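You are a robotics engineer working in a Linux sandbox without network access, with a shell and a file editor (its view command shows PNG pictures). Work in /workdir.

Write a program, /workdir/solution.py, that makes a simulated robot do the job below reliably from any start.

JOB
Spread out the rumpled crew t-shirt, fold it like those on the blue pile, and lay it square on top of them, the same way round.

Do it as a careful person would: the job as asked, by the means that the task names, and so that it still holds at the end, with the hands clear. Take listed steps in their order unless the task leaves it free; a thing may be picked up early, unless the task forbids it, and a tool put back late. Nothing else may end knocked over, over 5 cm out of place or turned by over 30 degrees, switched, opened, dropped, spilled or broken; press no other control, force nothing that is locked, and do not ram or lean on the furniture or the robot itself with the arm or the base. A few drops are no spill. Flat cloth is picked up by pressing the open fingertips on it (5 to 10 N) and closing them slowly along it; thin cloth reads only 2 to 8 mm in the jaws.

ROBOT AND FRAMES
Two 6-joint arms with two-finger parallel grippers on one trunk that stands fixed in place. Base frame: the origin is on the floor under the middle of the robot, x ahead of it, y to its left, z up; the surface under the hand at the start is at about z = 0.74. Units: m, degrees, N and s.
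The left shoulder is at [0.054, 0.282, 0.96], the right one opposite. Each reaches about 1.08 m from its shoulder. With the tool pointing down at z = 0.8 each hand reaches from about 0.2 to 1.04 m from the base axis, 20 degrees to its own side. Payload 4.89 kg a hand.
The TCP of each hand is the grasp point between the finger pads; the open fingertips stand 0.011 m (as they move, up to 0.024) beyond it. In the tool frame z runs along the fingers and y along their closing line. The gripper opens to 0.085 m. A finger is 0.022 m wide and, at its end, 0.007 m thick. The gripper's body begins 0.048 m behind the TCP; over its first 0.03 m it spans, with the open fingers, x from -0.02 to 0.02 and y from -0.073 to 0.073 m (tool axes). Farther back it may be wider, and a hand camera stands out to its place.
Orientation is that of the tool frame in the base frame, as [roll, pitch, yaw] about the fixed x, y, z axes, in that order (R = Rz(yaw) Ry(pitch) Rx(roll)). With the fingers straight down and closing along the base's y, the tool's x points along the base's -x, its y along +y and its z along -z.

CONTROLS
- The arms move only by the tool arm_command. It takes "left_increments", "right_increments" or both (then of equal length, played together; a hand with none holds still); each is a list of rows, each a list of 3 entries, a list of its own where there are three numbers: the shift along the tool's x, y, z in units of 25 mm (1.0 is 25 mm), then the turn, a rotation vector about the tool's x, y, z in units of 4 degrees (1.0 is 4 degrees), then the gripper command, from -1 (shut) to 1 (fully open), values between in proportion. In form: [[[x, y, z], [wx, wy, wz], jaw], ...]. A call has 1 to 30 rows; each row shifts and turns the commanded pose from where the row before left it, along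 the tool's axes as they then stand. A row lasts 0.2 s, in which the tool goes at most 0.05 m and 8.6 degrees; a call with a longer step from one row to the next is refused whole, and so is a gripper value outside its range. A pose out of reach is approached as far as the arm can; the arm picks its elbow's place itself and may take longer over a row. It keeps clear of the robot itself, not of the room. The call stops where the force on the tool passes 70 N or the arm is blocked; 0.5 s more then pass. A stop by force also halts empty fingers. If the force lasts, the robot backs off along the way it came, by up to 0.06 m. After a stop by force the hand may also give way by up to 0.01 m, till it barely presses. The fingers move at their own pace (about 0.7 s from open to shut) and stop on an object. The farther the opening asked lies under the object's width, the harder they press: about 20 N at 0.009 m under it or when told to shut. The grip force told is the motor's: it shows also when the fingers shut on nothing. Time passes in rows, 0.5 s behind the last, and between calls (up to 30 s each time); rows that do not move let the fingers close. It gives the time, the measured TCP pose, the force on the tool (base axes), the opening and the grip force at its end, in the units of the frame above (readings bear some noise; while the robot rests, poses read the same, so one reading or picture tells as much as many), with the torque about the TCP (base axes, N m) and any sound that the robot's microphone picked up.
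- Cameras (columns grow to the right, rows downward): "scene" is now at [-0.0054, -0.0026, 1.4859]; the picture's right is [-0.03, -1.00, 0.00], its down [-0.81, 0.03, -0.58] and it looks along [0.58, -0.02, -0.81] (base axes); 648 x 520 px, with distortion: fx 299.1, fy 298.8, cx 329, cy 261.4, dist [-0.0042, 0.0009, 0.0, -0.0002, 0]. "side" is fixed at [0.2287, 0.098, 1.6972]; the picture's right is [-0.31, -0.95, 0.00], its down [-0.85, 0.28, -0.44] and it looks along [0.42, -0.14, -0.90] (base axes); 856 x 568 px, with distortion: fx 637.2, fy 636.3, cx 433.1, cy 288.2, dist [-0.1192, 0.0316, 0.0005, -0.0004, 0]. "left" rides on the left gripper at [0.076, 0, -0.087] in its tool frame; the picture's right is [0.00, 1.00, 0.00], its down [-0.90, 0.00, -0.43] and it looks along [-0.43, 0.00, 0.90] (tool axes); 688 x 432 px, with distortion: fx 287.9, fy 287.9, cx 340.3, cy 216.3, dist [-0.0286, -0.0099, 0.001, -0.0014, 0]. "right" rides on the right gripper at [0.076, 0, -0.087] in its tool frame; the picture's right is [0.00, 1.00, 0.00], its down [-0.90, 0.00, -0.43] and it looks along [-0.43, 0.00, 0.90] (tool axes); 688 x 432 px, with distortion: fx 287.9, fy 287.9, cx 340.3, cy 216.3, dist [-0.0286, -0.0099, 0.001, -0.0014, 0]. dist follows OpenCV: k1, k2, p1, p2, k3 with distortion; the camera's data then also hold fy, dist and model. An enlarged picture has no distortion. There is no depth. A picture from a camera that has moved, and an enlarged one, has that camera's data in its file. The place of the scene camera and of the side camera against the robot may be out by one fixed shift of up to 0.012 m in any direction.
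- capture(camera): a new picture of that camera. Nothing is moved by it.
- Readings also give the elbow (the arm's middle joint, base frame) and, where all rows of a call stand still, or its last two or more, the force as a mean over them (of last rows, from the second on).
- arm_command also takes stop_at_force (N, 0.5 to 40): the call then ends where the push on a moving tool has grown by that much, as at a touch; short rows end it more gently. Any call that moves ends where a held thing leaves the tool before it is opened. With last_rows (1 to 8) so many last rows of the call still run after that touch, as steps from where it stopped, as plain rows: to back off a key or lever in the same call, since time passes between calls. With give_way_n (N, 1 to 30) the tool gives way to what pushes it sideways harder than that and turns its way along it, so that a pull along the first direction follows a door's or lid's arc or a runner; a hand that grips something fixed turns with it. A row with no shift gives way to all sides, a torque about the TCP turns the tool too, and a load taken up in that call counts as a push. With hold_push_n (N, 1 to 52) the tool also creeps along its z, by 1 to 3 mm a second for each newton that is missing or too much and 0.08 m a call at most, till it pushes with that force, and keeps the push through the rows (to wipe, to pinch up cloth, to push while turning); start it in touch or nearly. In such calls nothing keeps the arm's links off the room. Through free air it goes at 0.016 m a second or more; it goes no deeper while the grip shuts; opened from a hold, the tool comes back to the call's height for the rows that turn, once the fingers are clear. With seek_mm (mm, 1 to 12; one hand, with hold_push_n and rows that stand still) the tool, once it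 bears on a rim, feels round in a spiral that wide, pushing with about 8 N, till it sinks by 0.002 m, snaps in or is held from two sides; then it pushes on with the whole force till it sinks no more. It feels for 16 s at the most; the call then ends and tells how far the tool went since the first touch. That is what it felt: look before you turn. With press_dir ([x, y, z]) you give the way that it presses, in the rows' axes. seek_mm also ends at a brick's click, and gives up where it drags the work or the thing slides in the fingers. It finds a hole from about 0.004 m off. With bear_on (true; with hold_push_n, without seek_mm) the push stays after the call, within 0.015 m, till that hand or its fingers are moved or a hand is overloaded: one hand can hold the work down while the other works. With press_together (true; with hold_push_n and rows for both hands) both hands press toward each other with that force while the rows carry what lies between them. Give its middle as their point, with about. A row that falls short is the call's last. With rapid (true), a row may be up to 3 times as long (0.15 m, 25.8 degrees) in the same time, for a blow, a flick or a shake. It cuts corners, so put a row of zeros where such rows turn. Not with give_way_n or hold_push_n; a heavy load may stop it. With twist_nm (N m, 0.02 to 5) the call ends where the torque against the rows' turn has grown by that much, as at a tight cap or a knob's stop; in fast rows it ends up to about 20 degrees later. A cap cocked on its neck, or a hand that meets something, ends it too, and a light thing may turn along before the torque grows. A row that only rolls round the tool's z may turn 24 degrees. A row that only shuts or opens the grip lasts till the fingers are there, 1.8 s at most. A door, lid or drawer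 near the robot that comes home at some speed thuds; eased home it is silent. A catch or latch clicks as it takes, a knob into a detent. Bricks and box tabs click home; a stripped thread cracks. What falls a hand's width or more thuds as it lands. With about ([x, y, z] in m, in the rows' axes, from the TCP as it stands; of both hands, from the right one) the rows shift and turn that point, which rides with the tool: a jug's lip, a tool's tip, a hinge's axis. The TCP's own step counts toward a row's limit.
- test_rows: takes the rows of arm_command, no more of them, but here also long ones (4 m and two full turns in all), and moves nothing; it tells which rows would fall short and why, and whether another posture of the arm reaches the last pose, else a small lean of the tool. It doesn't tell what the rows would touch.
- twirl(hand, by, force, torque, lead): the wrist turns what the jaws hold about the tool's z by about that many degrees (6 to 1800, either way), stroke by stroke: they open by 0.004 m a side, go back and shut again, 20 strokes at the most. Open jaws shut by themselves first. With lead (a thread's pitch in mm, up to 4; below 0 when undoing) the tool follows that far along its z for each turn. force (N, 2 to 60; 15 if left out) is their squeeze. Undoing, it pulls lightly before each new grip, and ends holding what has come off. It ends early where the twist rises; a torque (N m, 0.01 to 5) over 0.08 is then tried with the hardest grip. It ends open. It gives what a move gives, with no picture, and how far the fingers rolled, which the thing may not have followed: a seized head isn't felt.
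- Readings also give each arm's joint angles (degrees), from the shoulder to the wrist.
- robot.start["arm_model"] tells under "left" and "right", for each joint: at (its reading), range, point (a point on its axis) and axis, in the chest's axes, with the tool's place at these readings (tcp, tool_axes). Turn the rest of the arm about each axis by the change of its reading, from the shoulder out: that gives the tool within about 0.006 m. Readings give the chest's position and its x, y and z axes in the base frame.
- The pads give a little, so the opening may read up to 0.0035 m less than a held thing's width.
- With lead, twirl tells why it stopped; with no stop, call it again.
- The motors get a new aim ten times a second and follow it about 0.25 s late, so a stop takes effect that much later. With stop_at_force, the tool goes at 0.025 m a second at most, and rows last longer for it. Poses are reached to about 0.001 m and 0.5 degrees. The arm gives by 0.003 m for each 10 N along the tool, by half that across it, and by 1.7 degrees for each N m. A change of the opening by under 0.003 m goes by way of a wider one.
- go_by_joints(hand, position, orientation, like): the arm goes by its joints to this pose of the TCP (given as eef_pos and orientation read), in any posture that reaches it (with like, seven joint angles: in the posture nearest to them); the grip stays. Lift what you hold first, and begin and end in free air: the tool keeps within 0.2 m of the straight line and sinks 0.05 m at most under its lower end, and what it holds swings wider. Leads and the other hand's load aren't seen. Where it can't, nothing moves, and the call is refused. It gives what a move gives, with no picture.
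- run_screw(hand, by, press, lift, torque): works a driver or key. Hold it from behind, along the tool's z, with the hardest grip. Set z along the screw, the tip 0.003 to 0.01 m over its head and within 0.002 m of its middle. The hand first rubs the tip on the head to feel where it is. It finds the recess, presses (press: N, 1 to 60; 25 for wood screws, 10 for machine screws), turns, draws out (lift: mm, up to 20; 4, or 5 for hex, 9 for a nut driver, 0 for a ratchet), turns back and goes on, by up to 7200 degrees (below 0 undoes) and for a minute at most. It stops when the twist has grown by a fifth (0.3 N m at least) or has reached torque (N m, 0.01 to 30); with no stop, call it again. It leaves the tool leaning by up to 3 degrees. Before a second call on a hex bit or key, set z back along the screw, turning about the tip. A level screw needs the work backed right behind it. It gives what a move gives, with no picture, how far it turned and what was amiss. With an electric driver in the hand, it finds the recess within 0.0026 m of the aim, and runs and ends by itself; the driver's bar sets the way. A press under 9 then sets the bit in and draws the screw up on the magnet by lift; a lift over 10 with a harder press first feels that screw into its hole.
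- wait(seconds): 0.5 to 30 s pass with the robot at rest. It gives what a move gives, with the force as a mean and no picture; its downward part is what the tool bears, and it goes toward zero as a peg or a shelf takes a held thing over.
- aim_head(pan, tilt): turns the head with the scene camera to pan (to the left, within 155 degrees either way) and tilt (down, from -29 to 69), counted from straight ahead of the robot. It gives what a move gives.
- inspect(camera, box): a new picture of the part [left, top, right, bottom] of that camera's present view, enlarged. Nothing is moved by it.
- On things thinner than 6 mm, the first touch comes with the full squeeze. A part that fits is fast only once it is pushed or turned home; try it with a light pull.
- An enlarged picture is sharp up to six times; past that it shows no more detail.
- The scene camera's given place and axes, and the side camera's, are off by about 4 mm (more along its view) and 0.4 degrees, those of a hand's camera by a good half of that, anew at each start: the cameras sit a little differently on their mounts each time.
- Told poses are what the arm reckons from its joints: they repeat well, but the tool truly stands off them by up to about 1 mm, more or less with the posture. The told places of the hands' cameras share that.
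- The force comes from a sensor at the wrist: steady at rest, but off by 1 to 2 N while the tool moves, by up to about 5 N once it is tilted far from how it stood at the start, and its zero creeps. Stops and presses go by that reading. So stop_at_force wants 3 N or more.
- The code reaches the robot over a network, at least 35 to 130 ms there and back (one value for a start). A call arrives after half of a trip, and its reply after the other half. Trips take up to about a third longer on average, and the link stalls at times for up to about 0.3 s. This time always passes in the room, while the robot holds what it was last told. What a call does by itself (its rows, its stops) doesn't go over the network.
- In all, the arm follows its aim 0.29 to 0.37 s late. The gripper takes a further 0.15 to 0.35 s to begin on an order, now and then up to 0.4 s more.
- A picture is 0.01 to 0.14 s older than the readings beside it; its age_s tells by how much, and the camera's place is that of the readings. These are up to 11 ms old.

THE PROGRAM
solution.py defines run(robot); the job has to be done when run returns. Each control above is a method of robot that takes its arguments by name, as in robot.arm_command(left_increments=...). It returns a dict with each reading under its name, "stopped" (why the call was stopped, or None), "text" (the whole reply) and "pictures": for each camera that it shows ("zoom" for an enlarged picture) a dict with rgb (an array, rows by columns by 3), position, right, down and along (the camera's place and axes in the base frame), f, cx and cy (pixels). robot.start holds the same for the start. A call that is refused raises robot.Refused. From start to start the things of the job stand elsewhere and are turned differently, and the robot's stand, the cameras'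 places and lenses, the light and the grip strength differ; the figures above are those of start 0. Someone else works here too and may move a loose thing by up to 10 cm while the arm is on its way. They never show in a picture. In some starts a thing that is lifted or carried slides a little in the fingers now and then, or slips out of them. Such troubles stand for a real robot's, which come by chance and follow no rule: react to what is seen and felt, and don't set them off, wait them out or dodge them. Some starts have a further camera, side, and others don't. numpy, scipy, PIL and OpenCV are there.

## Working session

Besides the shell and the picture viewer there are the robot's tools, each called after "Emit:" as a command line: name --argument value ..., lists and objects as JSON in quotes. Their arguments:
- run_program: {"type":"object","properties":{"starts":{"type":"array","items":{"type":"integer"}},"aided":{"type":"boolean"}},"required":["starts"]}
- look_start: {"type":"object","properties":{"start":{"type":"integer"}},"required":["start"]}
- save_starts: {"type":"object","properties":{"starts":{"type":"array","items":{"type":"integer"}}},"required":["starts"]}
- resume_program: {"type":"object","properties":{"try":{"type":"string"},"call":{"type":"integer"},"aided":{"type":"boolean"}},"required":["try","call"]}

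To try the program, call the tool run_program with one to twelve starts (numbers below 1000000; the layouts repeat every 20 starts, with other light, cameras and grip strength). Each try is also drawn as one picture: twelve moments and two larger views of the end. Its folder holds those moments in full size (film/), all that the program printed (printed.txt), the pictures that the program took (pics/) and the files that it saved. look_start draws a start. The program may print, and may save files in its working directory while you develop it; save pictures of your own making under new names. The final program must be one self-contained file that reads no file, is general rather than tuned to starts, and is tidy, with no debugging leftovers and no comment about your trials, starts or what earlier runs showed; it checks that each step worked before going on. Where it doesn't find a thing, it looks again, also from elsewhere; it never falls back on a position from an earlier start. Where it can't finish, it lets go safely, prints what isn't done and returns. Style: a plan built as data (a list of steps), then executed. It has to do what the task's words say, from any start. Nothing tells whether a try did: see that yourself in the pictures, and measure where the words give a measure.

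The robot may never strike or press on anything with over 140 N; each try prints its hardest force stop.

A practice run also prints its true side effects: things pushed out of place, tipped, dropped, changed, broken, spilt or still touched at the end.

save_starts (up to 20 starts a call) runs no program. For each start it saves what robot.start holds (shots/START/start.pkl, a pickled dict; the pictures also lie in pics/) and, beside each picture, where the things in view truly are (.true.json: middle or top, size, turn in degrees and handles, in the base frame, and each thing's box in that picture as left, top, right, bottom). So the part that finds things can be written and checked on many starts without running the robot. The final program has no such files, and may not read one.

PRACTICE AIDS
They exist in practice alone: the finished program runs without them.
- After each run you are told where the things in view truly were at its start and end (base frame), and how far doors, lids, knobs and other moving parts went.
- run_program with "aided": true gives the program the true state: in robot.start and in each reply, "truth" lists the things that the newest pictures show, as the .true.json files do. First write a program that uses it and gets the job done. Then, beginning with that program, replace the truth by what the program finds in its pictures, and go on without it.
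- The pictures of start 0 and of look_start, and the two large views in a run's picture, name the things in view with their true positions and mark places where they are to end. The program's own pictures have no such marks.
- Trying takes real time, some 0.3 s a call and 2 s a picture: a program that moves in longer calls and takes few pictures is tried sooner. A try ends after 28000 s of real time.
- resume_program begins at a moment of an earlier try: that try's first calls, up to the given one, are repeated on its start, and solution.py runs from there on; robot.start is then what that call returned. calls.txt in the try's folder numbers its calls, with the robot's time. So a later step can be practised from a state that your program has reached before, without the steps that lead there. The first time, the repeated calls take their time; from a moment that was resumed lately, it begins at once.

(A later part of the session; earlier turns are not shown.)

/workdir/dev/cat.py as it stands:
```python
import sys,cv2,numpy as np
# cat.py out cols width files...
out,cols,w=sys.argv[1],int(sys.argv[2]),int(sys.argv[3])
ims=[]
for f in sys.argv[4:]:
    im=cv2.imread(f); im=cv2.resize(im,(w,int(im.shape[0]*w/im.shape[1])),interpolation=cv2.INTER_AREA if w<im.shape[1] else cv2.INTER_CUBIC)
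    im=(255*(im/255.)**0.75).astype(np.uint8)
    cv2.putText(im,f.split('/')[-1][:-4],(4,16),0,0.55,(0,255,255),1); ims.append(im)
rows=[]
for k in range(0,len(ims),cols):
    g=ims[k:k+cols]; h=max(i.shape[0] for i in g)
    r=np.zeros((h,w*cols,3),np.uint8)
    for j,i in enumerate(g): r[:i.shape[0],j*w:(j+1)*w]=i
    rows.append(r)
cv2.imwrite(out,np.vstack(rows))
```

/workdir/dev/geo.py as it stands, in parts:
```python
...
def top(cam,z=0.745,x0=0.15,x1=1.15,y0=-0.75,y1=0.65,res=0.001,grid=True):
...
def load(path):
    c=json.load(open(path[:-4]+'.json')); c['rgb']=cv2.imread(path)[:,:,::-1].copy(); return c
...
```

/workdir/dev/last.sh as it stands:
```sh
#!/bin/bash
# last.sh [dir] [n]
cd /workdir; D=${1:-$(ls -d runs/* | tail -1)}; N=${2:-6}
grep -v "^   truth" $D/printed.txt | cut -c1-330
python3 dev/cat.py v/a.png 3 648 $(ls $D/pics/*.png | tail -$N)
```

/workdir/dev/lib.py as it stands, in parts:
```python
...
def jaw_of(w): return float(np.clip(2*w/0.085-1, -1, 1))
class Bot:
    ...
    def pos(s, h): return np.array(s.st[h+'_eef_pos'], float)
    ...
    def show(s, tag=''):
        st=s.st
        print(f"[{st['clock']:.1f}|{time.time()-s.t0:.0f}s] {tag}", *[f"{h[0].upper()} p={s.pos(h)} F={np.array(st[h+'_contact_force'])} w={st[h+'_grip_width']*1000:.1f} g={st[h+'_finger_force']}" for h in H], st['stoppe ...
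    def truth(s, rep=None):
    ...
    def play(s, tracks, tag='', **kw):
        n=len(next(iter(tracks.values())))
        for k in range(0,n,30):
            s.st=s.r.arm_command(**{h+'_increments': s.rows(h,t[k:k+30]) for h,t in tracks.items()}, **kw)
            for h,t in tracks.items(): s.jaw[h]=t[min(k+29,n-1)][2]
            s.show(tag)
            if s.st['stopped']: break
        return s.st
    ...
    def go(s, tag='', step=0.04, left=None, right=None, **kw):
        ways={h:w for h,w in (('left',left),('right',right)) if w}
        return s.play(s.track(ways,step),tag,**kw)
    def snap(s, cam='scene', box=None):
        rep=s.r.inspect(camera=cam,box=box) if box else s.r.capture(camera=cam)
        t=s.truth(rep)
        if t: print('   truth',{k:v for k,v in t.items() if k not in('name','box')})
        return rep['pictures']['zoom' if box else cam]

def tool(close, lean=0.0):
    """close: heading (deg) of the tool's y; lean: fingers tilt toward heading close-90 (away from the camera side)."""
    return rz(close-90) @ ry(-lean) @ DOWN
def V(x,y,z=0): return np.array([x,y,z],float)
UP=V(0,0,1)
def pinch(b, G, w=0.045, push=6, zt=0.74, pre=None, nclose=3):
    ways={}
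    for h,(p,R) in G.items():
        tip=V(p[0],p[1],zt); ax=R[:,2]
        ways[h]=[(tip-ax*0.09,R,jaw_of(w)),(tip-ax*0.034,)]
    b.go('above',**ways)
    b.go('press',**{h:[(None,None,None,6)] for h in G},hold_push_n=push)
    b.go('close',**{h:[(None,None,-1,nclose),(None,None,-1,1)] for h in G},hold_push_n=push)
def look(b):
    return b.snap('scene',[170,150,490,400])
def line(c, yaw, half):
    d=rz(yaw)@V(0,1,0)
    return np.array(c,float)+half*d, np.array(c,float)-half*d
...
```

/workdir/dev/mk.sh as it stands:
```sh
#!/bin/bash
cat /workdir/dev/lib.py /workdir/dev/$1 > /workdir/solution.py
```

```bash
cd /workdir; cat $(ls -d runs/* | tail -1)/printed.txt
```

```text
[0.0|0s] start L p=[0.707 0.259 1.008] F=[0. 0. 0.] w=85.2 g=0.0 R p=[ 0.671 -0.393  1.067] F=[0. 0. 0.] w=85.2 g=0.1 
y=0.1 ll=0 rl=0 -> left hand would fall short: row 1, 2 (row 1: joint 3 at its end (1 is at the shoulder); short by 0.016 m and 0.0 degrees; another posture of the arm reaches the last pose)
right hand would fall short: row 3 (row 3: the arm would meet the other arm; short by 0.033 m and 0.0 degrees; another posture of the arm reaches the last pose)
y=0.1 ll=0 rl=25 -> left hand would fall short: row 1, 2 (row 1: joint 3 at its end (1 is at the shoulder); short by 0.016 m and 0.0 degrees; another posture of the arm reaches the last pose)
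y=0.1 ll=0 rl=45 -> left hand would fall short: row 1, 2 (row 1: joint 3 at its end (1 is at the shoulder); short by 0.016 m and 0.0 degrees; another posture of the arm reaches the last pose)
y=0.1 ll=20 rl=0 -> right hand would fall short: row 3 (row 3: the arm would meet the other arm; short by 0.023 m and 0.0 degrees; another posture of the arm reaches the last pose)
y=0.1 ll=20 rl=25 -> every row is in reach
y=0.1 ll=20 rl=45 -> every row is in reach
y=0.15 ll=0 rl=0 -> right hand would fall short: row 3 (row 3: the arm would meet the other arm; short by 0.061 m and 0.0 degrees; another posture of the arm reaches the last pose)
y=0.15 ll=0 rl=25 -> every row is in reach
y=0.15 ll=0 rl=45 -> every row is in reach
y=0.15 ll=20 rl=0 -> right hand would fall short: row 3 (row 3: the arm would meet the other arm; short by 0.041 m and 0.0 degrees; another posture of the arm reaches the last pose)
y=0.15 ll=20 rl=25 -> every row is in reach
y=0.15 ll=20 rl=45 -> every row is in reach
y=0.2 ll=0 rl=0 -> right hand would fall short: row 3 (row 3: the arm would meet the other arm; short by 0.088 m and 0.0 degrees; another posture of the arm reaches the last pose)
y=0.2 ll=0 rl=25 -> every row is in reach
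y=0.2 ll=0 rl=45 -> every row is in reach
y=0.2 ll=20 rl=0 -> right hand would fall short: row 3 (row 3: the arm would meet the other arm; short by 0.055 m and 0.0 degrees; another posture of the arm reaches the last pose)
y=0.2 ll=20 rl=25 -> every row is in reach
y=0.2 ll=20 rl=45 -> every row is in reach
[4.7|8s] try L p=[0.9  0.2  0.87] F=[-0.7  1.2  0.7] w=85.2 g=0.0 R p=[0.401 0.101 0.87 ] F=[ 0.4 -0.4  0.4] w=85.2 g=0.1 
[5.6|9s] try L p=[0.901 0.2   0.867] F=[-0.4  1.4  0.1] w=85.2 g=0.1 R p=[0.396 0.109 0.866] F=[0.1 0.  0.5] w=85.2 g=0.0 stopped in row 2 (left hand): the arm was blocked (arm near the other arm); the commanded pose is now the measured one
clock: 5.6
left_eef_pos: [0.9011, 0.2, 0.867]
left_orientation: [-179.9, 19.9, -179.9]
left_contact_force: [-0.4, 1.4, 0.1]
left_torque: [-0.18, -0.05, -0.07]
left_grip_width: 0.0852
left_finger_force: 0.1
left_joint angles: [6.4, 50.9, 0.0, 64.4, 135.1, 92.2, 6.2]
left_elbow: [0.387, 0.3761, 1.228]
left hand out of reach, approached as far as the arm can: row 2 (row 2: the arm would meet the other arm; short by 0.008 m and 0.0 degrees)
right_eef_pos: [0.3962, 0.1089, 0.8663]
right_orientation: [179.9, 0.0, 180.0]
right_contact_force: [0.1, 0.0, 0.5]
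right_torque: [0.01, 0.0, -0.01]
right_grip_width: 0.0852
right_finger_force: 0.0
right_joint angles: [45.2, 27.2, 0.0, 98.8, 126.0, 89.9, 45.2]
right_elbow: [0.192, -0.277, 1.3379]
right hand out of reach, approached as far as the arm can: row 2 (row 2: the arm would meet the other arm; short by 0.022 m and 0.0 degrees)
left joints allow a turn about the tool's z of: [180.0, -160.0]
right joints allow a turn about the tool's z of: [130.0, -220.0]
chest position: [0.0001, 0.0006, 0.9599]
chest axes: [[1.0, 0.0001, -0.0002], [-0.0001, 1.0, -0.0005], [0.0002, 0.0005, 1.0]]
head pan, tilt: [-1.9, 54.2]
stops so far: 1
stopped in row 2 (left hand): the arm was blocked (arm near the other arm); the commanded pose is now the measured one
['stopped', 'text', 'clock', 'left_eef_pos', 'left_orientation', 'left_contact_force', 'left_torque', 'left_grip_width', 'left_finger_force', 'left_joint angles', 'left_elbow', 'left hand out of reach, approached as far as the arm can', 'right_eef_pos', 'right_orientation', 'right_contact_force', 'right_torque', 'right_grip_width', 'right_finger_force', 'right_joint angles', 'right_elbow', 'right hand out of reach, approached as far as the arm can', "left joints allow a turn about the tool's z of", "right joints allow a turn about the tool's z of", 'chest position', 'chest axes', 'head pan, tilt', 'stops so far', 'stopped in row 2 (left hand)', 'pictures']
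```

```bash
cd /workdir/dev; python3 - <<'E'
s=open('lib.py').read()
s=s.replace("st['stopped'] or '', flush=True)","st['stopped'] or '', *[f'!!{k[:5]} {v}' for k,v in st.items() if 'out of reach' in k], flush=True)")
s=s.replace("if s.st['stopped']: break","if s.st['stopped'] or any('out of reach' in k for k in s.st):\n                s.snap('side'); raise SystemError('short')")
open('lib.py','w').write(s)
E
cat > e4.py <<'E'
def run(robot):
    b=Bot(robot); b.show('start')
    b.go('away',left=[(V(0.9,0.25,0.87),),(V(0.75,0.42,0.9),tool(90,20),jaw_of(.04))],right=[(V(0.85,-0.15,0.87),),(V(0.4,0.1,0.87),tool(90,0),jaw_of(.04))])
    L=V(0.95,0.188); R=V(0.358,0.203)
    pinch(b,{'right':(R,tool(90,0))},w=0.04,nclose=1)
    b.go('aside',right=[(b.pos('right')+[0.01,0,.05],),(V(0.42,0.05,0.84),tool(105,0))],step=0.03)
    b.snap('right')
    pinch(b,{'left':(L,tool(90,20))},w=0.04,nclose=1)
    b.go('lift',left=[(b.pos('left')+[-0.01,0,.06],)],step=0.02)
    b.snap('left'); b.snap('side')
    half=0.303
    def path(pts):
        W={'left':[],'right':[]}
        for c,yaw,lean in pts:
            l,r=line(c,yaw,half); W['left'].append((l,tool(180+yaw,lean))); W['right'].append((r,tool(180+yaw,0)))
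        return W
    W=path([(V(0.62,0.1,0.92),-62,15),(V(0.55,0.08,1.02),-40,10),(V(0.48,0.08,1.12),-20,5),(V(0.42,0.09,1.24),0,0),(V(0.29,0.09,1.24),0,0)])
    b.go('turn',**W)
    b.snap('scene'); b.snap('side')
    W=path([(V(0.29,0.09,1.15),0,0),(V(0.40,0.09,1.12),0,0),(V(0.74,0.09,0.81),0,0),(V(0.81,0.09,0.775),0,0)])
    b.go('lay',**W,step=0.03)
    b.snap('side')
    b.go('open',**{h:[(None,None,jaw_of(.025),1),(b.pos(h)+[0.02,0,0.03],),(b.pos(h)+[0.0,0,0.12],),(V(0.68,0.4*(1 if h=='left' else -1),1.02),)] for h in H})
    look(b); b.snap('side')
E
./mk.sh e4.py
```

```text
(no output)
```

Emit:
resume_program --try "004_start0" --call 15 --aided true

```text
start 0: the program ran to its end; ended at 69 s after 20 calls; force stops 0; side effects: none; picture: runs/007_start0/film.png
truly, at the start (base frame, m): blue t-shirt middle [0.482, 0.02, 0.754], its own corners (two of the hem, then the upper outer ends) [[0.736, -0.156, 0.746], [0.694, 0.237, 0.741], [0.343, 0.274, 0.746], [0.363, -0.187, 0.745]], the middle of its top edge [0.363, 0.033, 0.776], 44% lying open; folded blue t-shirt middle [0.532, -0.419, 0.769], turned -89.0 degrees; folded blue t-shirt middle [0.549, -0.414, 0.749], turned -91.0 degrees; white wiping cloth middle [0.554, 0.527, 0.758], its own corners [[0.595, 0.443, 0.741], [0.518, 0.48, 0.741], [0.507, 0.527, 0.741], [0.59, 0.657, 0.741]], 30% lying open
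truly, at the end (base frame, m): blue t-shirt middle [0.639, 0.069, 0.744], its own corners (two of the hem, then the upper outer ends) [[0.454, 0.426, 0.757], [0.729, 0.392, 0.745], [0.628, -0.104, 0.753], [0.332, -0.102, 0.749]], the middle of its top edge [0.683, -0.243, 0.743], 78% lying open; folded blue t-shirt middle [0.532, -0.419, 0.769], turned -89.0 degrees; folded blue t-shirt middle [0.549, -0.414, 0.749], turned -91.0 degrees; white wiping cloth middle [0.554, 0.527, 0.758], its own corners [[0.595, 0.443, 0.741], [0.518, 0.479, 0.741], [0.507, 0.527, 0.741], [0.59, 0.658, 0.741]], 30% lying open
rners': [[0.98, -0.157, 0.742], [0.959, 0.235, 0.742], [0.437, 0.221, 0.741], [0.419, -0.219, 0.743]], 'lies_open': 0.74, 'neck': [0.32, 0.065, 0.762]}
   truth {'centre': [0.629, 0.034, 0.752], 'corners': [[0.435, 0.229, 0.75], [0.426, -0.242, 0.748], [0.985, -0.17, 0.742], [0.964, 0.236, 0.753]], 'top_z': 0.825, 'own_corners': [[0.98, -0.157, 0.742], [0.959, 0.235, 0.742], [0.437, 0.221, 0.741], [0.419, -0.219, 0.743]], 'lies_open': 0.74, 'neck': [0.32, 0.065, 0.762]}
[59.0|190s] turn L p=[0.291 0.395 1.241] F=[-0.2 -1.3 -0.4] w=3.6 g=19.7 R p=[ 0.291 -0.212  1.24 ] F=[-0.2  0.9 -0.1] w=3.3 g=19.8 
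   truth {'centre': [0.276, 0.072, 1.039], 'corners': [[0.245, 0.422, 0.846], [0.297, -0.251, 1.151], [0.304, -0.255, 1.157], [0.305, 0.434, 1.076]], 'top_z': 1.233, 'own_corners': [[0.245, 0.422, 0.846], [0.249, 0.406, 1.142], [0.244, -0.103, 1.034], [0.255, -0.098, 0.735]], 'lies_open': 0.13, 'neck': [0.287, -0.236, 1.083]}
   truth {'centre': [0.277, 0.071, 1.039], 'corners': [[0.264, -0.216, 0.96], [0.303, -0.255, 1.157], [0.312, 0.429, 1.075], [0.252, 0.422, 0.846]], 'top_z': 1.233, 'own_corners': [[0.252, 0.422, 0.846], [0.249, 0.406, 1.142], [0.252, -0.104, 1.032], [0.23, -0.1, 0.739]], 'lies_open': 0.13, 'neck': [0.287, -0.236, 1.083]}
[65.2|250s] lay L p=[0.808 0.394 0.774] F=[-1.4 -0.7  2.3] w=3.9 g=19.8 R p=[ 0.809 -0.214  0.774] F=[-0.9  0.8  0.9] w=3.3 g=20.3 
   truth {'centre': [0.64, 0.069, 0.745], 'corners': [[0.314, -0.083, 0.743], [0.811, -0.232, 0.741], [0.806, 0.436, 0.75], [0.448, 0.43, 0.745]], 'top_z': 0.773, 'own_corners': [[0.453, 0.427, 0.757], [0.733, 0.39, 0.751], [0.629, -0.106, 0.753], [0.332, -0.102, 0.749]], 'lies_open': 0.76, 'neck': [0.685, -0.243, 0.744]}
[68.9|263s] open L p=[0.679 0.399 1.02 ] F=[-0.7  0.1 -0.3] w=24.9 g=0.0 R p=[ 0.68 -0.4   1.02] F=[ 0.1 -0.3 -0.3] w=25.2 g=0.0 
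   truth {'centre': [0.639, 0.069, 0.744], 'corners': [[0.449, 0.43, 0.745], [0.332, -0.102, 0.749], [0.821, -0.218, 0.755], [0.807, 0.436, 0.749]], 'top_z': 0.771, 'own_corners': [[0.454, 0.426, 0.757], [0.729, 0.392, 0.745], [0.628, -0.104, 0.753], [0.332, -0.102, 0.749]], 'lies_open': 0.78, 'neck': [0.683, -0.243, 0.743]}
   truth {'centre': [0.639, 0.069, 0.744], 'corners': [[0.449, 0.43, 0.745], [0.332, -0.102, 0.749], [0.821, -0.218, 0.755], [0.807, 0.436, 0.749]], 'top_z': 0.771, 'own_corners': [[0.454, 0.426, 0.757], [0.729, 0.392, 0.745], [0.628, -0.104, 0.753], [0.332, -0.102, 0.749]], 'lies_open': 0.78, 'neck': [0.683, -0.243, 0.743]}
```

```bash
cd /workdir; dev/last.sh "" 9
```

```text
[30.6|0s] start L p=[0.936 0.255 0.806] F=[-51.9   2.1  28.2] w=30.0 g=4.0 R p=[ 0.94  -0.144  0.811] F=[-23.8   2.2  -2.8] w=31.2 g=5.2 
[35.7|6s] away L p=[0.749 0.42  0.896] F=[-0.5  0.8  0.2] w=39.6 g=0.1 R p=[0.401 0.099 0.868] F=[ 0.3 -0.1 -0.2] w=40.5 g=0.1 
[37.5|10s] above L p=[0.749 0.42  0.896] F=[-1.   0.5  0.5] w=39.6 g=0.0 R p=[0.358 0.203 0.774] F=[-0.2 -0.4  0.4] w=40.5 g=0.0 
[39.4|22s] press L p=[0.749 0.42  0.896] F=[-0.9  1.1  0.3] w=39.6 g=0.1 R p=[0.359 0.203 0.764] F=[-1.5 -1.2  9.1] w=40.8 g=0.9 
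[42.1|41s] close L p=[0.749 0.42  0.896] F=[-0.5  0.7  0.3] w=39.6 g=0.0 R p=[0.359 0.203 0.767] F=[0.9 0.3 4.5] w=3.3 g=20.0 
[44.4|58s] aside L p=[0.749 0.419 0.896] F=[-0.8  1.   0.5] w=39.6 g=0.0 R p=[0.42  0.05  0.838] F=[0.  0.1 0.1] w=3.3 g=19.6 
[47.2|82s] above L p=[0.939 0.188 0.771] F=[-0.8  0.7  0.6] w=39.6 g=0.1 R p=[0.42  0.05  0.838] F=[-0.2 -0.4 -0.3] w=3.3 g=19.9 
[49.1|99s] press L p=[0.941 0.188 0.767] F=[-2.2  1.2  4.3] w=39.9 g=0.7 R p=[0.42  0.05  0.838] F=[ 0.3  0.1 -0.1] w=3.3 g=19.9 
[51.8|126s] close L p=[0.941 0.188 0.768] F=[-0.7  0.4  4.8] w=3.9 g=19.9 R p=[0.42  0.05  0.838] F=[ 0.5  0.  -0.2] w=3.3 g=20.2 
[53.3|137s] lift L p=[0.93  0.188 0.824] F=[-1.   0.7 -0.3] w=3.6 g=19.3 R p=[0.42  0.05  0.838] F=[-0.3  0.3 -0.2] w=3.3 g=19.7 
[59.0|190s] turn L p=[0.291 0.395 1.241] F=[-0.2 -1.3 -0.4] w=3.6 g=19.7 R p=[ 0.291 -0.212  1.24 ] F=[-0.2  0.9 -0.1] w=3.3 g=19.8 
[65.2|250s] lay L p=[0.808 0.394 0.774] F=[-1.4 -0.7  2.3] w=3.9 g=19.8 R p=[ 0.809 -0.214  0.774] F=[-0.9  0.8  0.9] w=3.3 g=20.3 
[68.9|263s] open L p=[0.679 0.399 1.02 ] F=[-0.7  0.1 -0.3] w=24.9 g=0.0 R p=[ 0.68 -0.4   1.02] F=[ 0.1 -0.3 -0.3] w=25.2 g=0.0 
```

View /workdir/v/a.png

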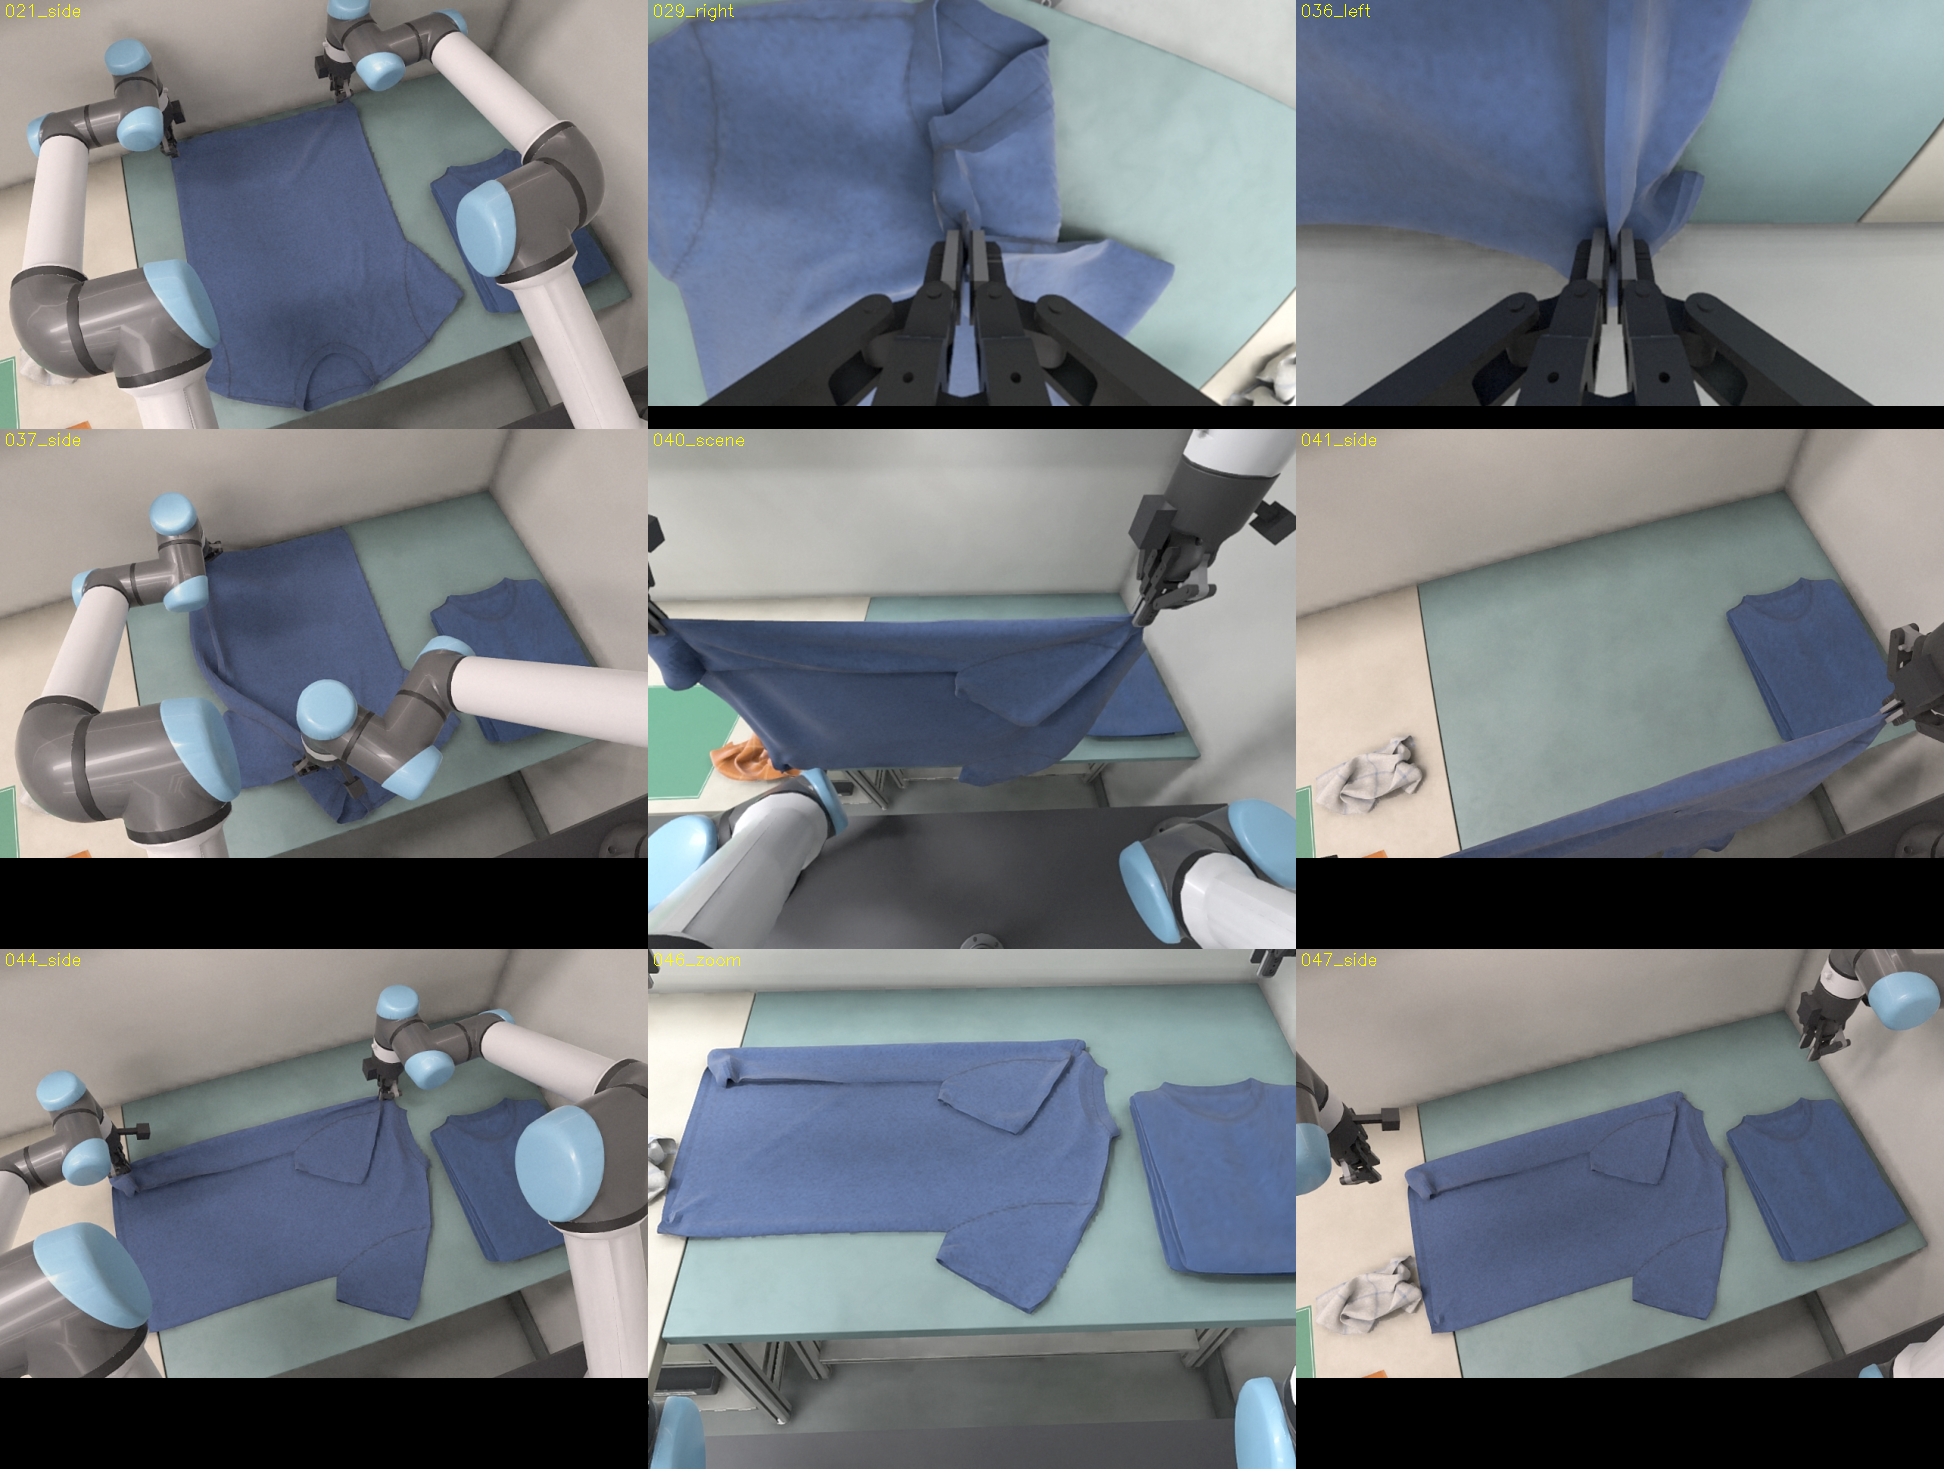

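```bash
cd /workdir/dev; cat > tv.py <<'E'
import sys,glob
from geo import *
f=sys.argv[1]; a=[float(x) for x in sys.argv[3:]] or [0.25,0.95,-0.35,0.5,0.0007,0.745]
cv2.imwrite(sys.argv[2],cv2.convertScaleAbs(top(load(f),x0=a[0],x1=a[1],y0=a[2],y1=a[3],res=a[4],z=a[5]),alpha=1.5))
E
python3 tv.py ../runs/007_start0/pics/046_zoom.png ../v/b.png; tail -5 ../runs/007_start0/calls.txt; cat lib.py | tail -40
```

```text
31 65.2 s arm_command
32 65.3 s capture
33 68.9 s arm_command
34 68.9 s inspect
35 69.0 s capture
        ways={h:w for h,w in (('left',left),('right',right)) if w}
        return s.play(s.track(ways,step),tag,**kw)
    def snap(s, cam='scene', box=None):
        rep=s.r.inspect(camera=cam,box=box) if box else s.r.capture(camera=cam)
        t=s.truth(rep)
        if t: print('   truth',{k:v for k,v in t.items() if k not in('name','box')})
        return rep['pictures']['zoom' if box else cam]

def tool(close, lean=0.0):
    """close: heading (deg) of the tool's y; lean: fingers tilt toward heading close-90 (away from the camera side)."""
    return rz(close-90) @ ry(-lean) @ DOWN
def V(x,y,z=0): return np.array([x,y,z],float)
UP=V(0,0,1)
def pinch(b, G, w=0.045, push=6, zt=0.74, pre=None, nclose=3):
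    ways={}
    for h,(p,R) in G.items():
        tip=V(p[0],p[1],zt); ax=R[:,2]
        ways[h]=[(tip-ax*0.09,R,jaw_of(w)),(tip-ax*0.034,)]
    b.go('above',**ways)
    b.go('press',**{h:[(None,None,None,6)] for h in G},hold_push_n=push)
    b.go('close',**{h:[(None,None,-1,nclose),(None,None,-1,1)] for h in G},hold_push_n=push)
def look(b):
    return b.snap('scene',[170,150,490,400])
def line(c, yaw, half):
    d=rz(yaw)@V(0,1,0)
    return np.array(c,float)+half*d, np.array(c,float)-half*d
def check(b, tr):
    n=len(next(iter(tr.values())))
    k=max(1,int(np.ceil(n/30)))
    t={h+'_increments':b.rows(h,v[k-1::k]) for h,v in tr.items()}
    print('   test:',b.r.test_rows(**t)['text'][:600])
def lean_to(R, heading, a):
    """tilt the fingers toward a heading by a degrees"""
    ax=rz(heading)@V(0,-1,0)
    return Rot.from_rotvec(ax*np.radians(a)).as_matrix()@R
def probe(b, name, L, R):
    t={'left_increments':b.rows('left',[(p,Q,0) for p,Q in L]),'right_increments':b.rows('right',[(p,Q,0) for p,Q in R])}
    try: txt=b.r.test_rows(**t)['text']
    except b.r.Refused as e: txt='REFUSED '+str(e)
    print(name,'->',txt[:420]); return txt
```

View /workdir/v/b.png

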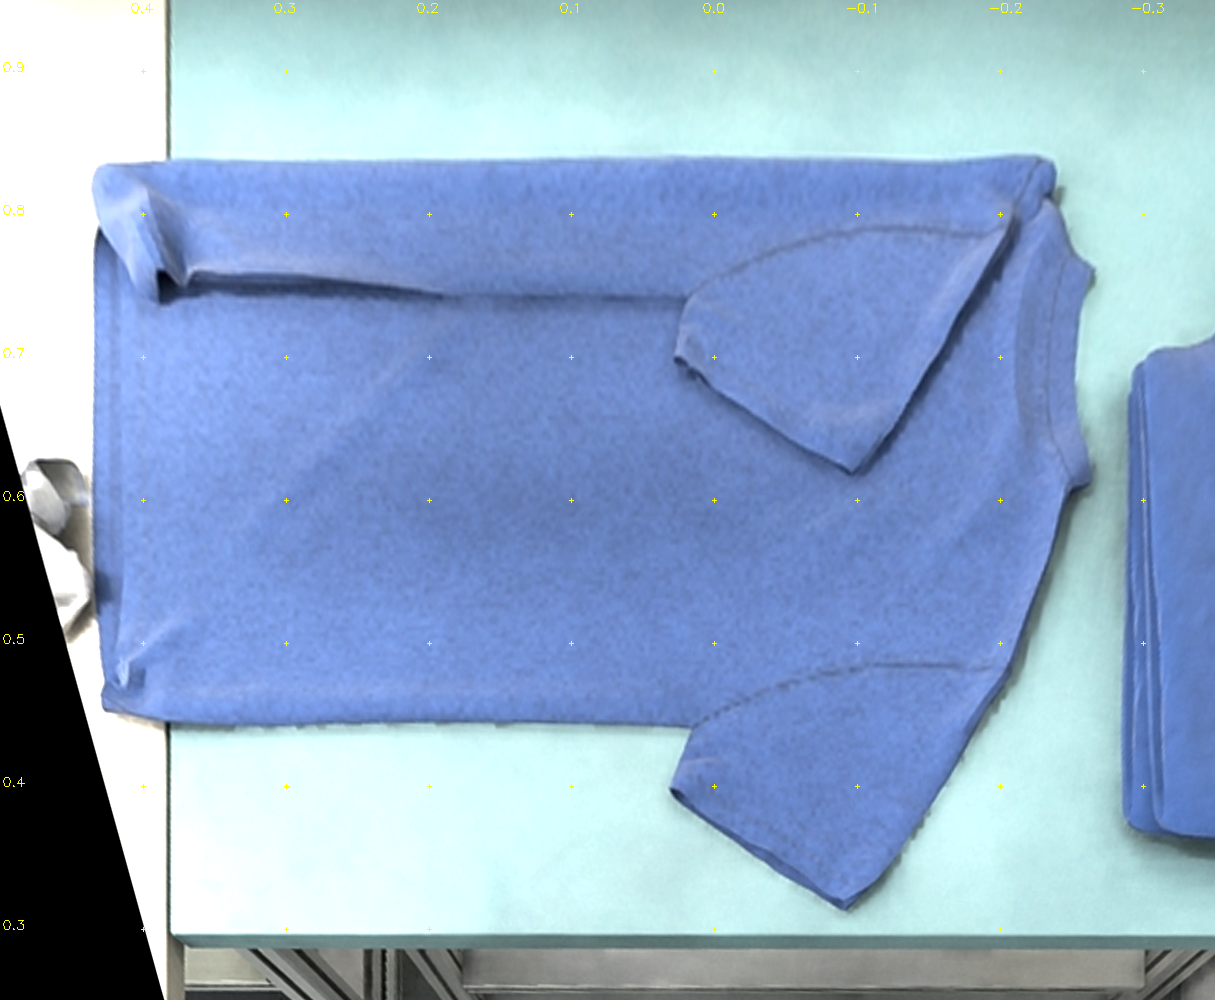

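```bash
cd /workdir/dev; cat >> lib.py <<'E'
def arc(p0,p1,h,n,z1=None):
    p0=np.array(p0,float); p1=np.array(p1,float); out=[]
    for t in np.arange(1,n+1)/n:
        s=0.5*(t+0.5-0.5*np.cos(np.pi*t))
        out.append(p0+s*(p1-p0)+UP*h*np.sin(np.pi*t))
    return out
PARK={'left':V(0.66,0.42,1.02),'right':V(0.62,-0.36,1.02)}
E
cat > e6.py <<'E'
def run(robot):
    b=Bot(robot); b.show('start')
    T=tool(180,0)
    pinch(b,{'left':(V(0.458,0.405),T),'right':(V(0.326,-0.09),T)},w=0.04,nclose=1)
    l=arc(b.pos('left'),V(0.605,0.405,0.778),0.055,12); r=arc(b.pos('right'),V(0.742,-0.09,0.78),0.15,12)
    b.go('fold',left=[(p,) for p in l],right=[(p,) for p in r],step=0.035)
    b.snap('side')
    b.go('open',**{h:[(None,None,jaw_of(.022),1),(b.pos(h)+[0.025,0,0.008],),(b.pos(h)+[0.025,0,0.1],),(PARK[h],)] for h in H})
    look(b)
    # hem
    RL=tool(180,0); RR=tool(0,-35)
    b.go('pre',left=[(V(0.81,0.41,0.86),RL)],right=[(V(0.55,-0.1,0.9),tool(90,0)),(V(0.55,0.2,0.88),tool(10,-20)),(V(0.55,0.33,0.85),RR)])
    pinch(b,{'left':(V(0.812,0.412),RL),'right':(V(0.552,0.412),RR)},w=0.05,nclose=1)
    n=12
    l=arc(b.pos('left'),V(0.805,-0.15,0.785),0.2,n); r=arc(b.pos('right'),V(0.56,-0.165,0.785),0.2,n)
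    W=dict(left=[(p,tool(180,-25*max(0,(i-5)/6))) for i,p in enumerate(l)],right=[(p,) for p in r])
    b.go('hem1',**{h:w[:6] for h,w in W.items()},step=0.035); b.snap('side')
    b.go('hem2',**{h:w[6:] for h,w in W.items()},step=0.035); b.snap('side')
    b.go('open',**{h:[(None,None,jaw_of(.03),1),(b.pos(h)+[0,-0.02,0.02],),(b.pos(h)+[0,-0.02,0.1],)] for h in H})
    b.go('park',left=[(V(0.8,0.1,0.95),tool(180,0)),(PARK['left'],)],right=[(V(0.58,-0.25,0.95),tool(45,0)),(PARK['right'],tool(90,0))])
    look(b); b.snap('side')
E
./mk.sh e6.py
```

```text
(no output)
```

Emit:
resume_program --try "007_start0" --call 35 --aided true

```text
start 0: the program ran to its end; ended at 110 s after 19 calls; force stops 0; side effects: none; picture: runs/008_start0/film.png
truly, at the start (base frame, m): blue t-shirt middle [0.482, 0.02, 0.754], its own corners (two of the hem, then the upper outer ends) [[0.736, -0.156, 0.746], [0.694, 0.237, 0.741], [0.343, 0.274, 0.746], [0.363, -0.187, 0.745]], the middle of its top edge [0.363, 0.033, 0.776], 44% lying open; folded blue t-shirt middle [0.532, -0.419, 0.769], turned -89.0 degrees; folded blue t-shirt middle [0.549, -0.414, 0.749], turned -91.0 degrees; white wiping cloth middle [0.554, 0.527, 0.758], its own corners [[0.595, 0.443, 0.741], [0.518, 0.48, 0.741], [0.507, 0.527, 0.741], [0.59, 0.657, 0.741]], 30% lying open
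truly, at the end (base frame, m): blue t-shirt middle [0.678, -0.066, 0.752], its own corners (two of the hem, then the upper outer ends) [[0.625, -0.143, 0.768], [0.726, -0.196, 0.775], [0.621, -0.104, 0.745], [0.746, -0.105, 0.749]], the middle of its top edge [0.677, -0.243, 0.742], 26% lying open; folded blue t-shirt middle [0.532, -0.419, 0.769], turned -89.0 degrees; folded blue t-shirt middle [0.549, -0.414, 0.749], turned -91.0 degrees; white wiping cloth middle [0.555, 0.528, 0.758], its own corners [[0.595, 0.443, 0.741], [0.521, 0.478, 0.741], [0.507, 0.527, 0.741], [0.59, 0.659, 0.741]], 29% lying open
749], [0.718, 0.393, 0.745], [0.62, -0.101, 0.746], [0.746, -0.101, 0.754]], 'lies_open': 0.54, 'neck': [0.676, -0.238, 0.742]}
[89.5|95s] pre L p=[0.81 0.41 0.86] F=[-1.1 -0.6  0.4] w=22.5 g=0.1 R p=[ 0.55  -0.099  0.899] F=[ 0.5 -0.7 -0.1] w=22.5 g=0.1 
[93.2|101s] above L p=[0.811 0.412 0.774] F=[-0.7 -0.1  0.8] w=50.1 g=0.3 R p=[0.551 0.393 0.769] F=[-1.   0.3  0.5] w=50.1 g=0.2 
[95.1|113s] press L p=[0.812 0.412 0.765] F=[-0.4 -0.2  3.7] w=50.4 g=0.6 R p=[0.551 0.397 0.767] F=[-0.8 -1.5  5.1] w=50.7 g=0.9 
[97.0|132s] close L p=[0.811 0.411 0.768] F=[-1.8 -0.5  6.2] w=3.6 g=19.8 R p=[0.552 0.396 0.769] F=[ 0.9 -0.2  8.2] w=4.5 g=19.7 
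[100.3|166s] hem1 L p=[0.807 0.13  0.973] F=[-0.6  0.1  0. ] w=3.6 g=19.9 R p=[0.555 0.116 0.973] F=[-0.4  0.7 -0.7] w=3.9 g=19.4 
   truth {'centre': [0.677, 0.014, 0.785], 'corners': [[0.537, 0.157, 0.783], [0.549, -0.212, 0.755], [0.814, -0.214, 0.754], [0.818, 0.158, 0.759]], 'top_z': 0.967, 'own_corners': [[0.612, 0.154, 0.925], [0.735, 0.123, 0.943], [0.62, -0.101, 0.746], [0.746, -0.1, 0.754]], 'lies_open': 0.32, 'neck': [0.676, -0.238, 0.742]}
[103.5|196s] hem2 L p=[ 0.805 -0.149  0.786] F=[-0.5  0.5 -0.6] w=3.6 g=20.0 R p=[ 0.559 -0.165  0.785] F=[-1.3  0.8  1.5] w=3.9 g=19.8 
   truth {'centre': [0.678, -0.065, 0.752], 'corners': [[0.539, 0.069, 0.777], [0.55, -0.215, 0.751], [0.813, -0.217, 0.752], [0.823, 0.075, 0.748]], 'top_z': 0.789, 'own_corners': [[0.613, -0.124, 0.771], [0.737, -0.159, 0.774], [0.621, -0.104, 0.745], [0.746, -0.106, 0.749]], 'lies_open': 0.26, 'neck': [0.676, -0.24, 0.742]}
[105.7|218s] open L p=[ 0.804 -0.169  0.885] F=[-0.2  0.2 -1.4] w=30.3 g=0.2 R p=[ 0.559 -0.185  0.884] F=[-0.9  0.5 -0.9] w=30.0 g=0.0 
[109.8|227s] park L p=[0.658 0.421 1.019] F=[-0.6 -0.5  0.2] w=30.3 g=0.0 R p=[ 0.621 -0.361  1.021] F=[-0.4  0.   0.3] w=30.0 g=0.0 
   truth {'centre': [0.678, -0.066, 0.752], 'corners': [[0.539, 0.07, 0.776], [0.55, -0.216, 0.751], [0.813, -0.217, 0.752], [0.823, 0.075, 0.747]], 'top_z': 0.808, 'own_corners': [[0.625, -0.143, 0.768], [0.726, -0.196, 0.775], [0.621, -0.104, 0.745], [0.746, -0.105, 0.749]], 'lies_open': 0.26, 'neck': [0.677, -0.243, 0.742]}
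   truth {'centre': [0.678, -0.066, 0.752], 'corners': [[0.539, 0.07, 0.776], [0.55, -0.216, 0.751], [0.813, -0.217, 0.752], [0.823, 0.075, 0.747]], 'top_z': 0.808, 'own_corners': [[0.625, -0.143, 0.768], [0.726, -0.196, 0.775], [0.621, -0.104, 0.745], [0.746, -0.105, 0.749]], 'lies_open': 0.26, 'neck': [0.677, -0.243, 0.742]}
```

```bash
cd /workdir; dev/last.sh "" 6
```

```text
[69.0|0s] start L p=[0.679 0.399 1.02 ] F=[-0.6  0.  -0.7] w=24.9 g=0.0 R p=[ 0.679 -0.4    1.02 ] F=[ 0.  -0.2 -0.3] w=25.2 g=0.2 
[72.7|4s] above L p=[0.458 0.407 0.774] F=[-0.2 -0.3  0. ] w=39.9 g=0.2 R p=[ 0.326 -0.091  0.775] F=[ 0.1 -0.3  0.2] w=40.5 g=0.1 
[74.6|17s] press L p=[0.459 0.406 0.764] F=[-1.2 -0.1  4.4] w=39.9 g=0.5 R p=[ 0.326 -0.091  0.765] F=[-0.2 -0.2  3.2] w=40.5 g=0.1 
[76.4|32s] close L p=[0.459 0.407 0.766] F=[ 1.1 -0.2  5.6] w=3.3 g=19.7 R p=[ 0.327 -0.091  0.766] F=[0.7 1.  6. ] w=2.4 g=19.5 
[81.9|73s] fold L p=[0.604 0.404 0.776] F=[-1.  -0.3  0.8] w=3.3 g=19.6 R p=[ 0.742 -0.09   0.776] F=[-0.8  0.   0.2] w=2.4 g=19.6 
[86.1|91s] open L p=[0.66 0.42 1.02] F=[-0.8 -0.5 -0.2] w=22.5 g=0.1 R p=[ 0.62  -0.361  1.019] F=[-0.2 -0.4 -0.3] w=22.5 g=0.1 
[89.5|95s] pre L p=[0.81 0.41 0.86] F=[-1.1 -0.6  0.4] w=22.5 g=0.1 R p=[ 0.55  -0.099  0.899] F=[ 0.5 -0.7 -0.1] w=22.5 g=0.1 
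[93.2|101s] above L p=[0.811 0.412 0.774] F=[-0.7 -0.1  0.8] w=50.1 g=0.3 R p=[0.551 0.393 0.769] F=[-1.   0.3  0.5] w=50.1 g=0.2 
[95.1|113s] press L p=[0.812 0.412 0.765] F=[-0.4 -0.2  3.7] w=50.4 g=0.6 R p=[0.551 0.397 0.767] F=[-0.8 -1.5  5.1] w=50.7 g=0.9 
[97.0|132s] close L p=[0.811 0.411 0.768] F=[-1.8 -0.5  6.2] w=3.6 g=19.8 R p=[0.552 0.396 0.769] F=[ 0.9 -0.2  8.2] w=4.5 g=19.7 
[100.3|166s] hem1 L p=[0.807 0.13  0.973] F=[-0.6  0.1  0. ] w=3.6 g=19.9 R p=[0.555 0.116 0.973] F=[-0.4  0.7 -0.7] w=3.9 g=19.4 
[103.5|196s] hem2 L p=[ 0.805 -0.149  0.786] F=[-0.5  0.5 -0.6] w=3.6 g=20.0 R p=[ 0.559 -0.165  0.785] F=[-1.3  0.8  1.5] w=3.9 g=19.8 
[105.7|218s] open L p=[ 0.804 -0.169  0.885] F=[-0.2  0.2 -1.4] w=30.3 g=0.2 R p=[ 0.559 -0.185  0.884] F=[-0.9  0.5 -0.9] w=30.0 g=0.0 
[109.8|227s] park L p=[0.658 0.421 1.019] F=[-0.6 -0.5  0.2] w=30.3 g=0.0 R p=[ 0.621 -0.361  1.021] F=[-0.4  0.   0.3] w=30.0 g=0.0 
```

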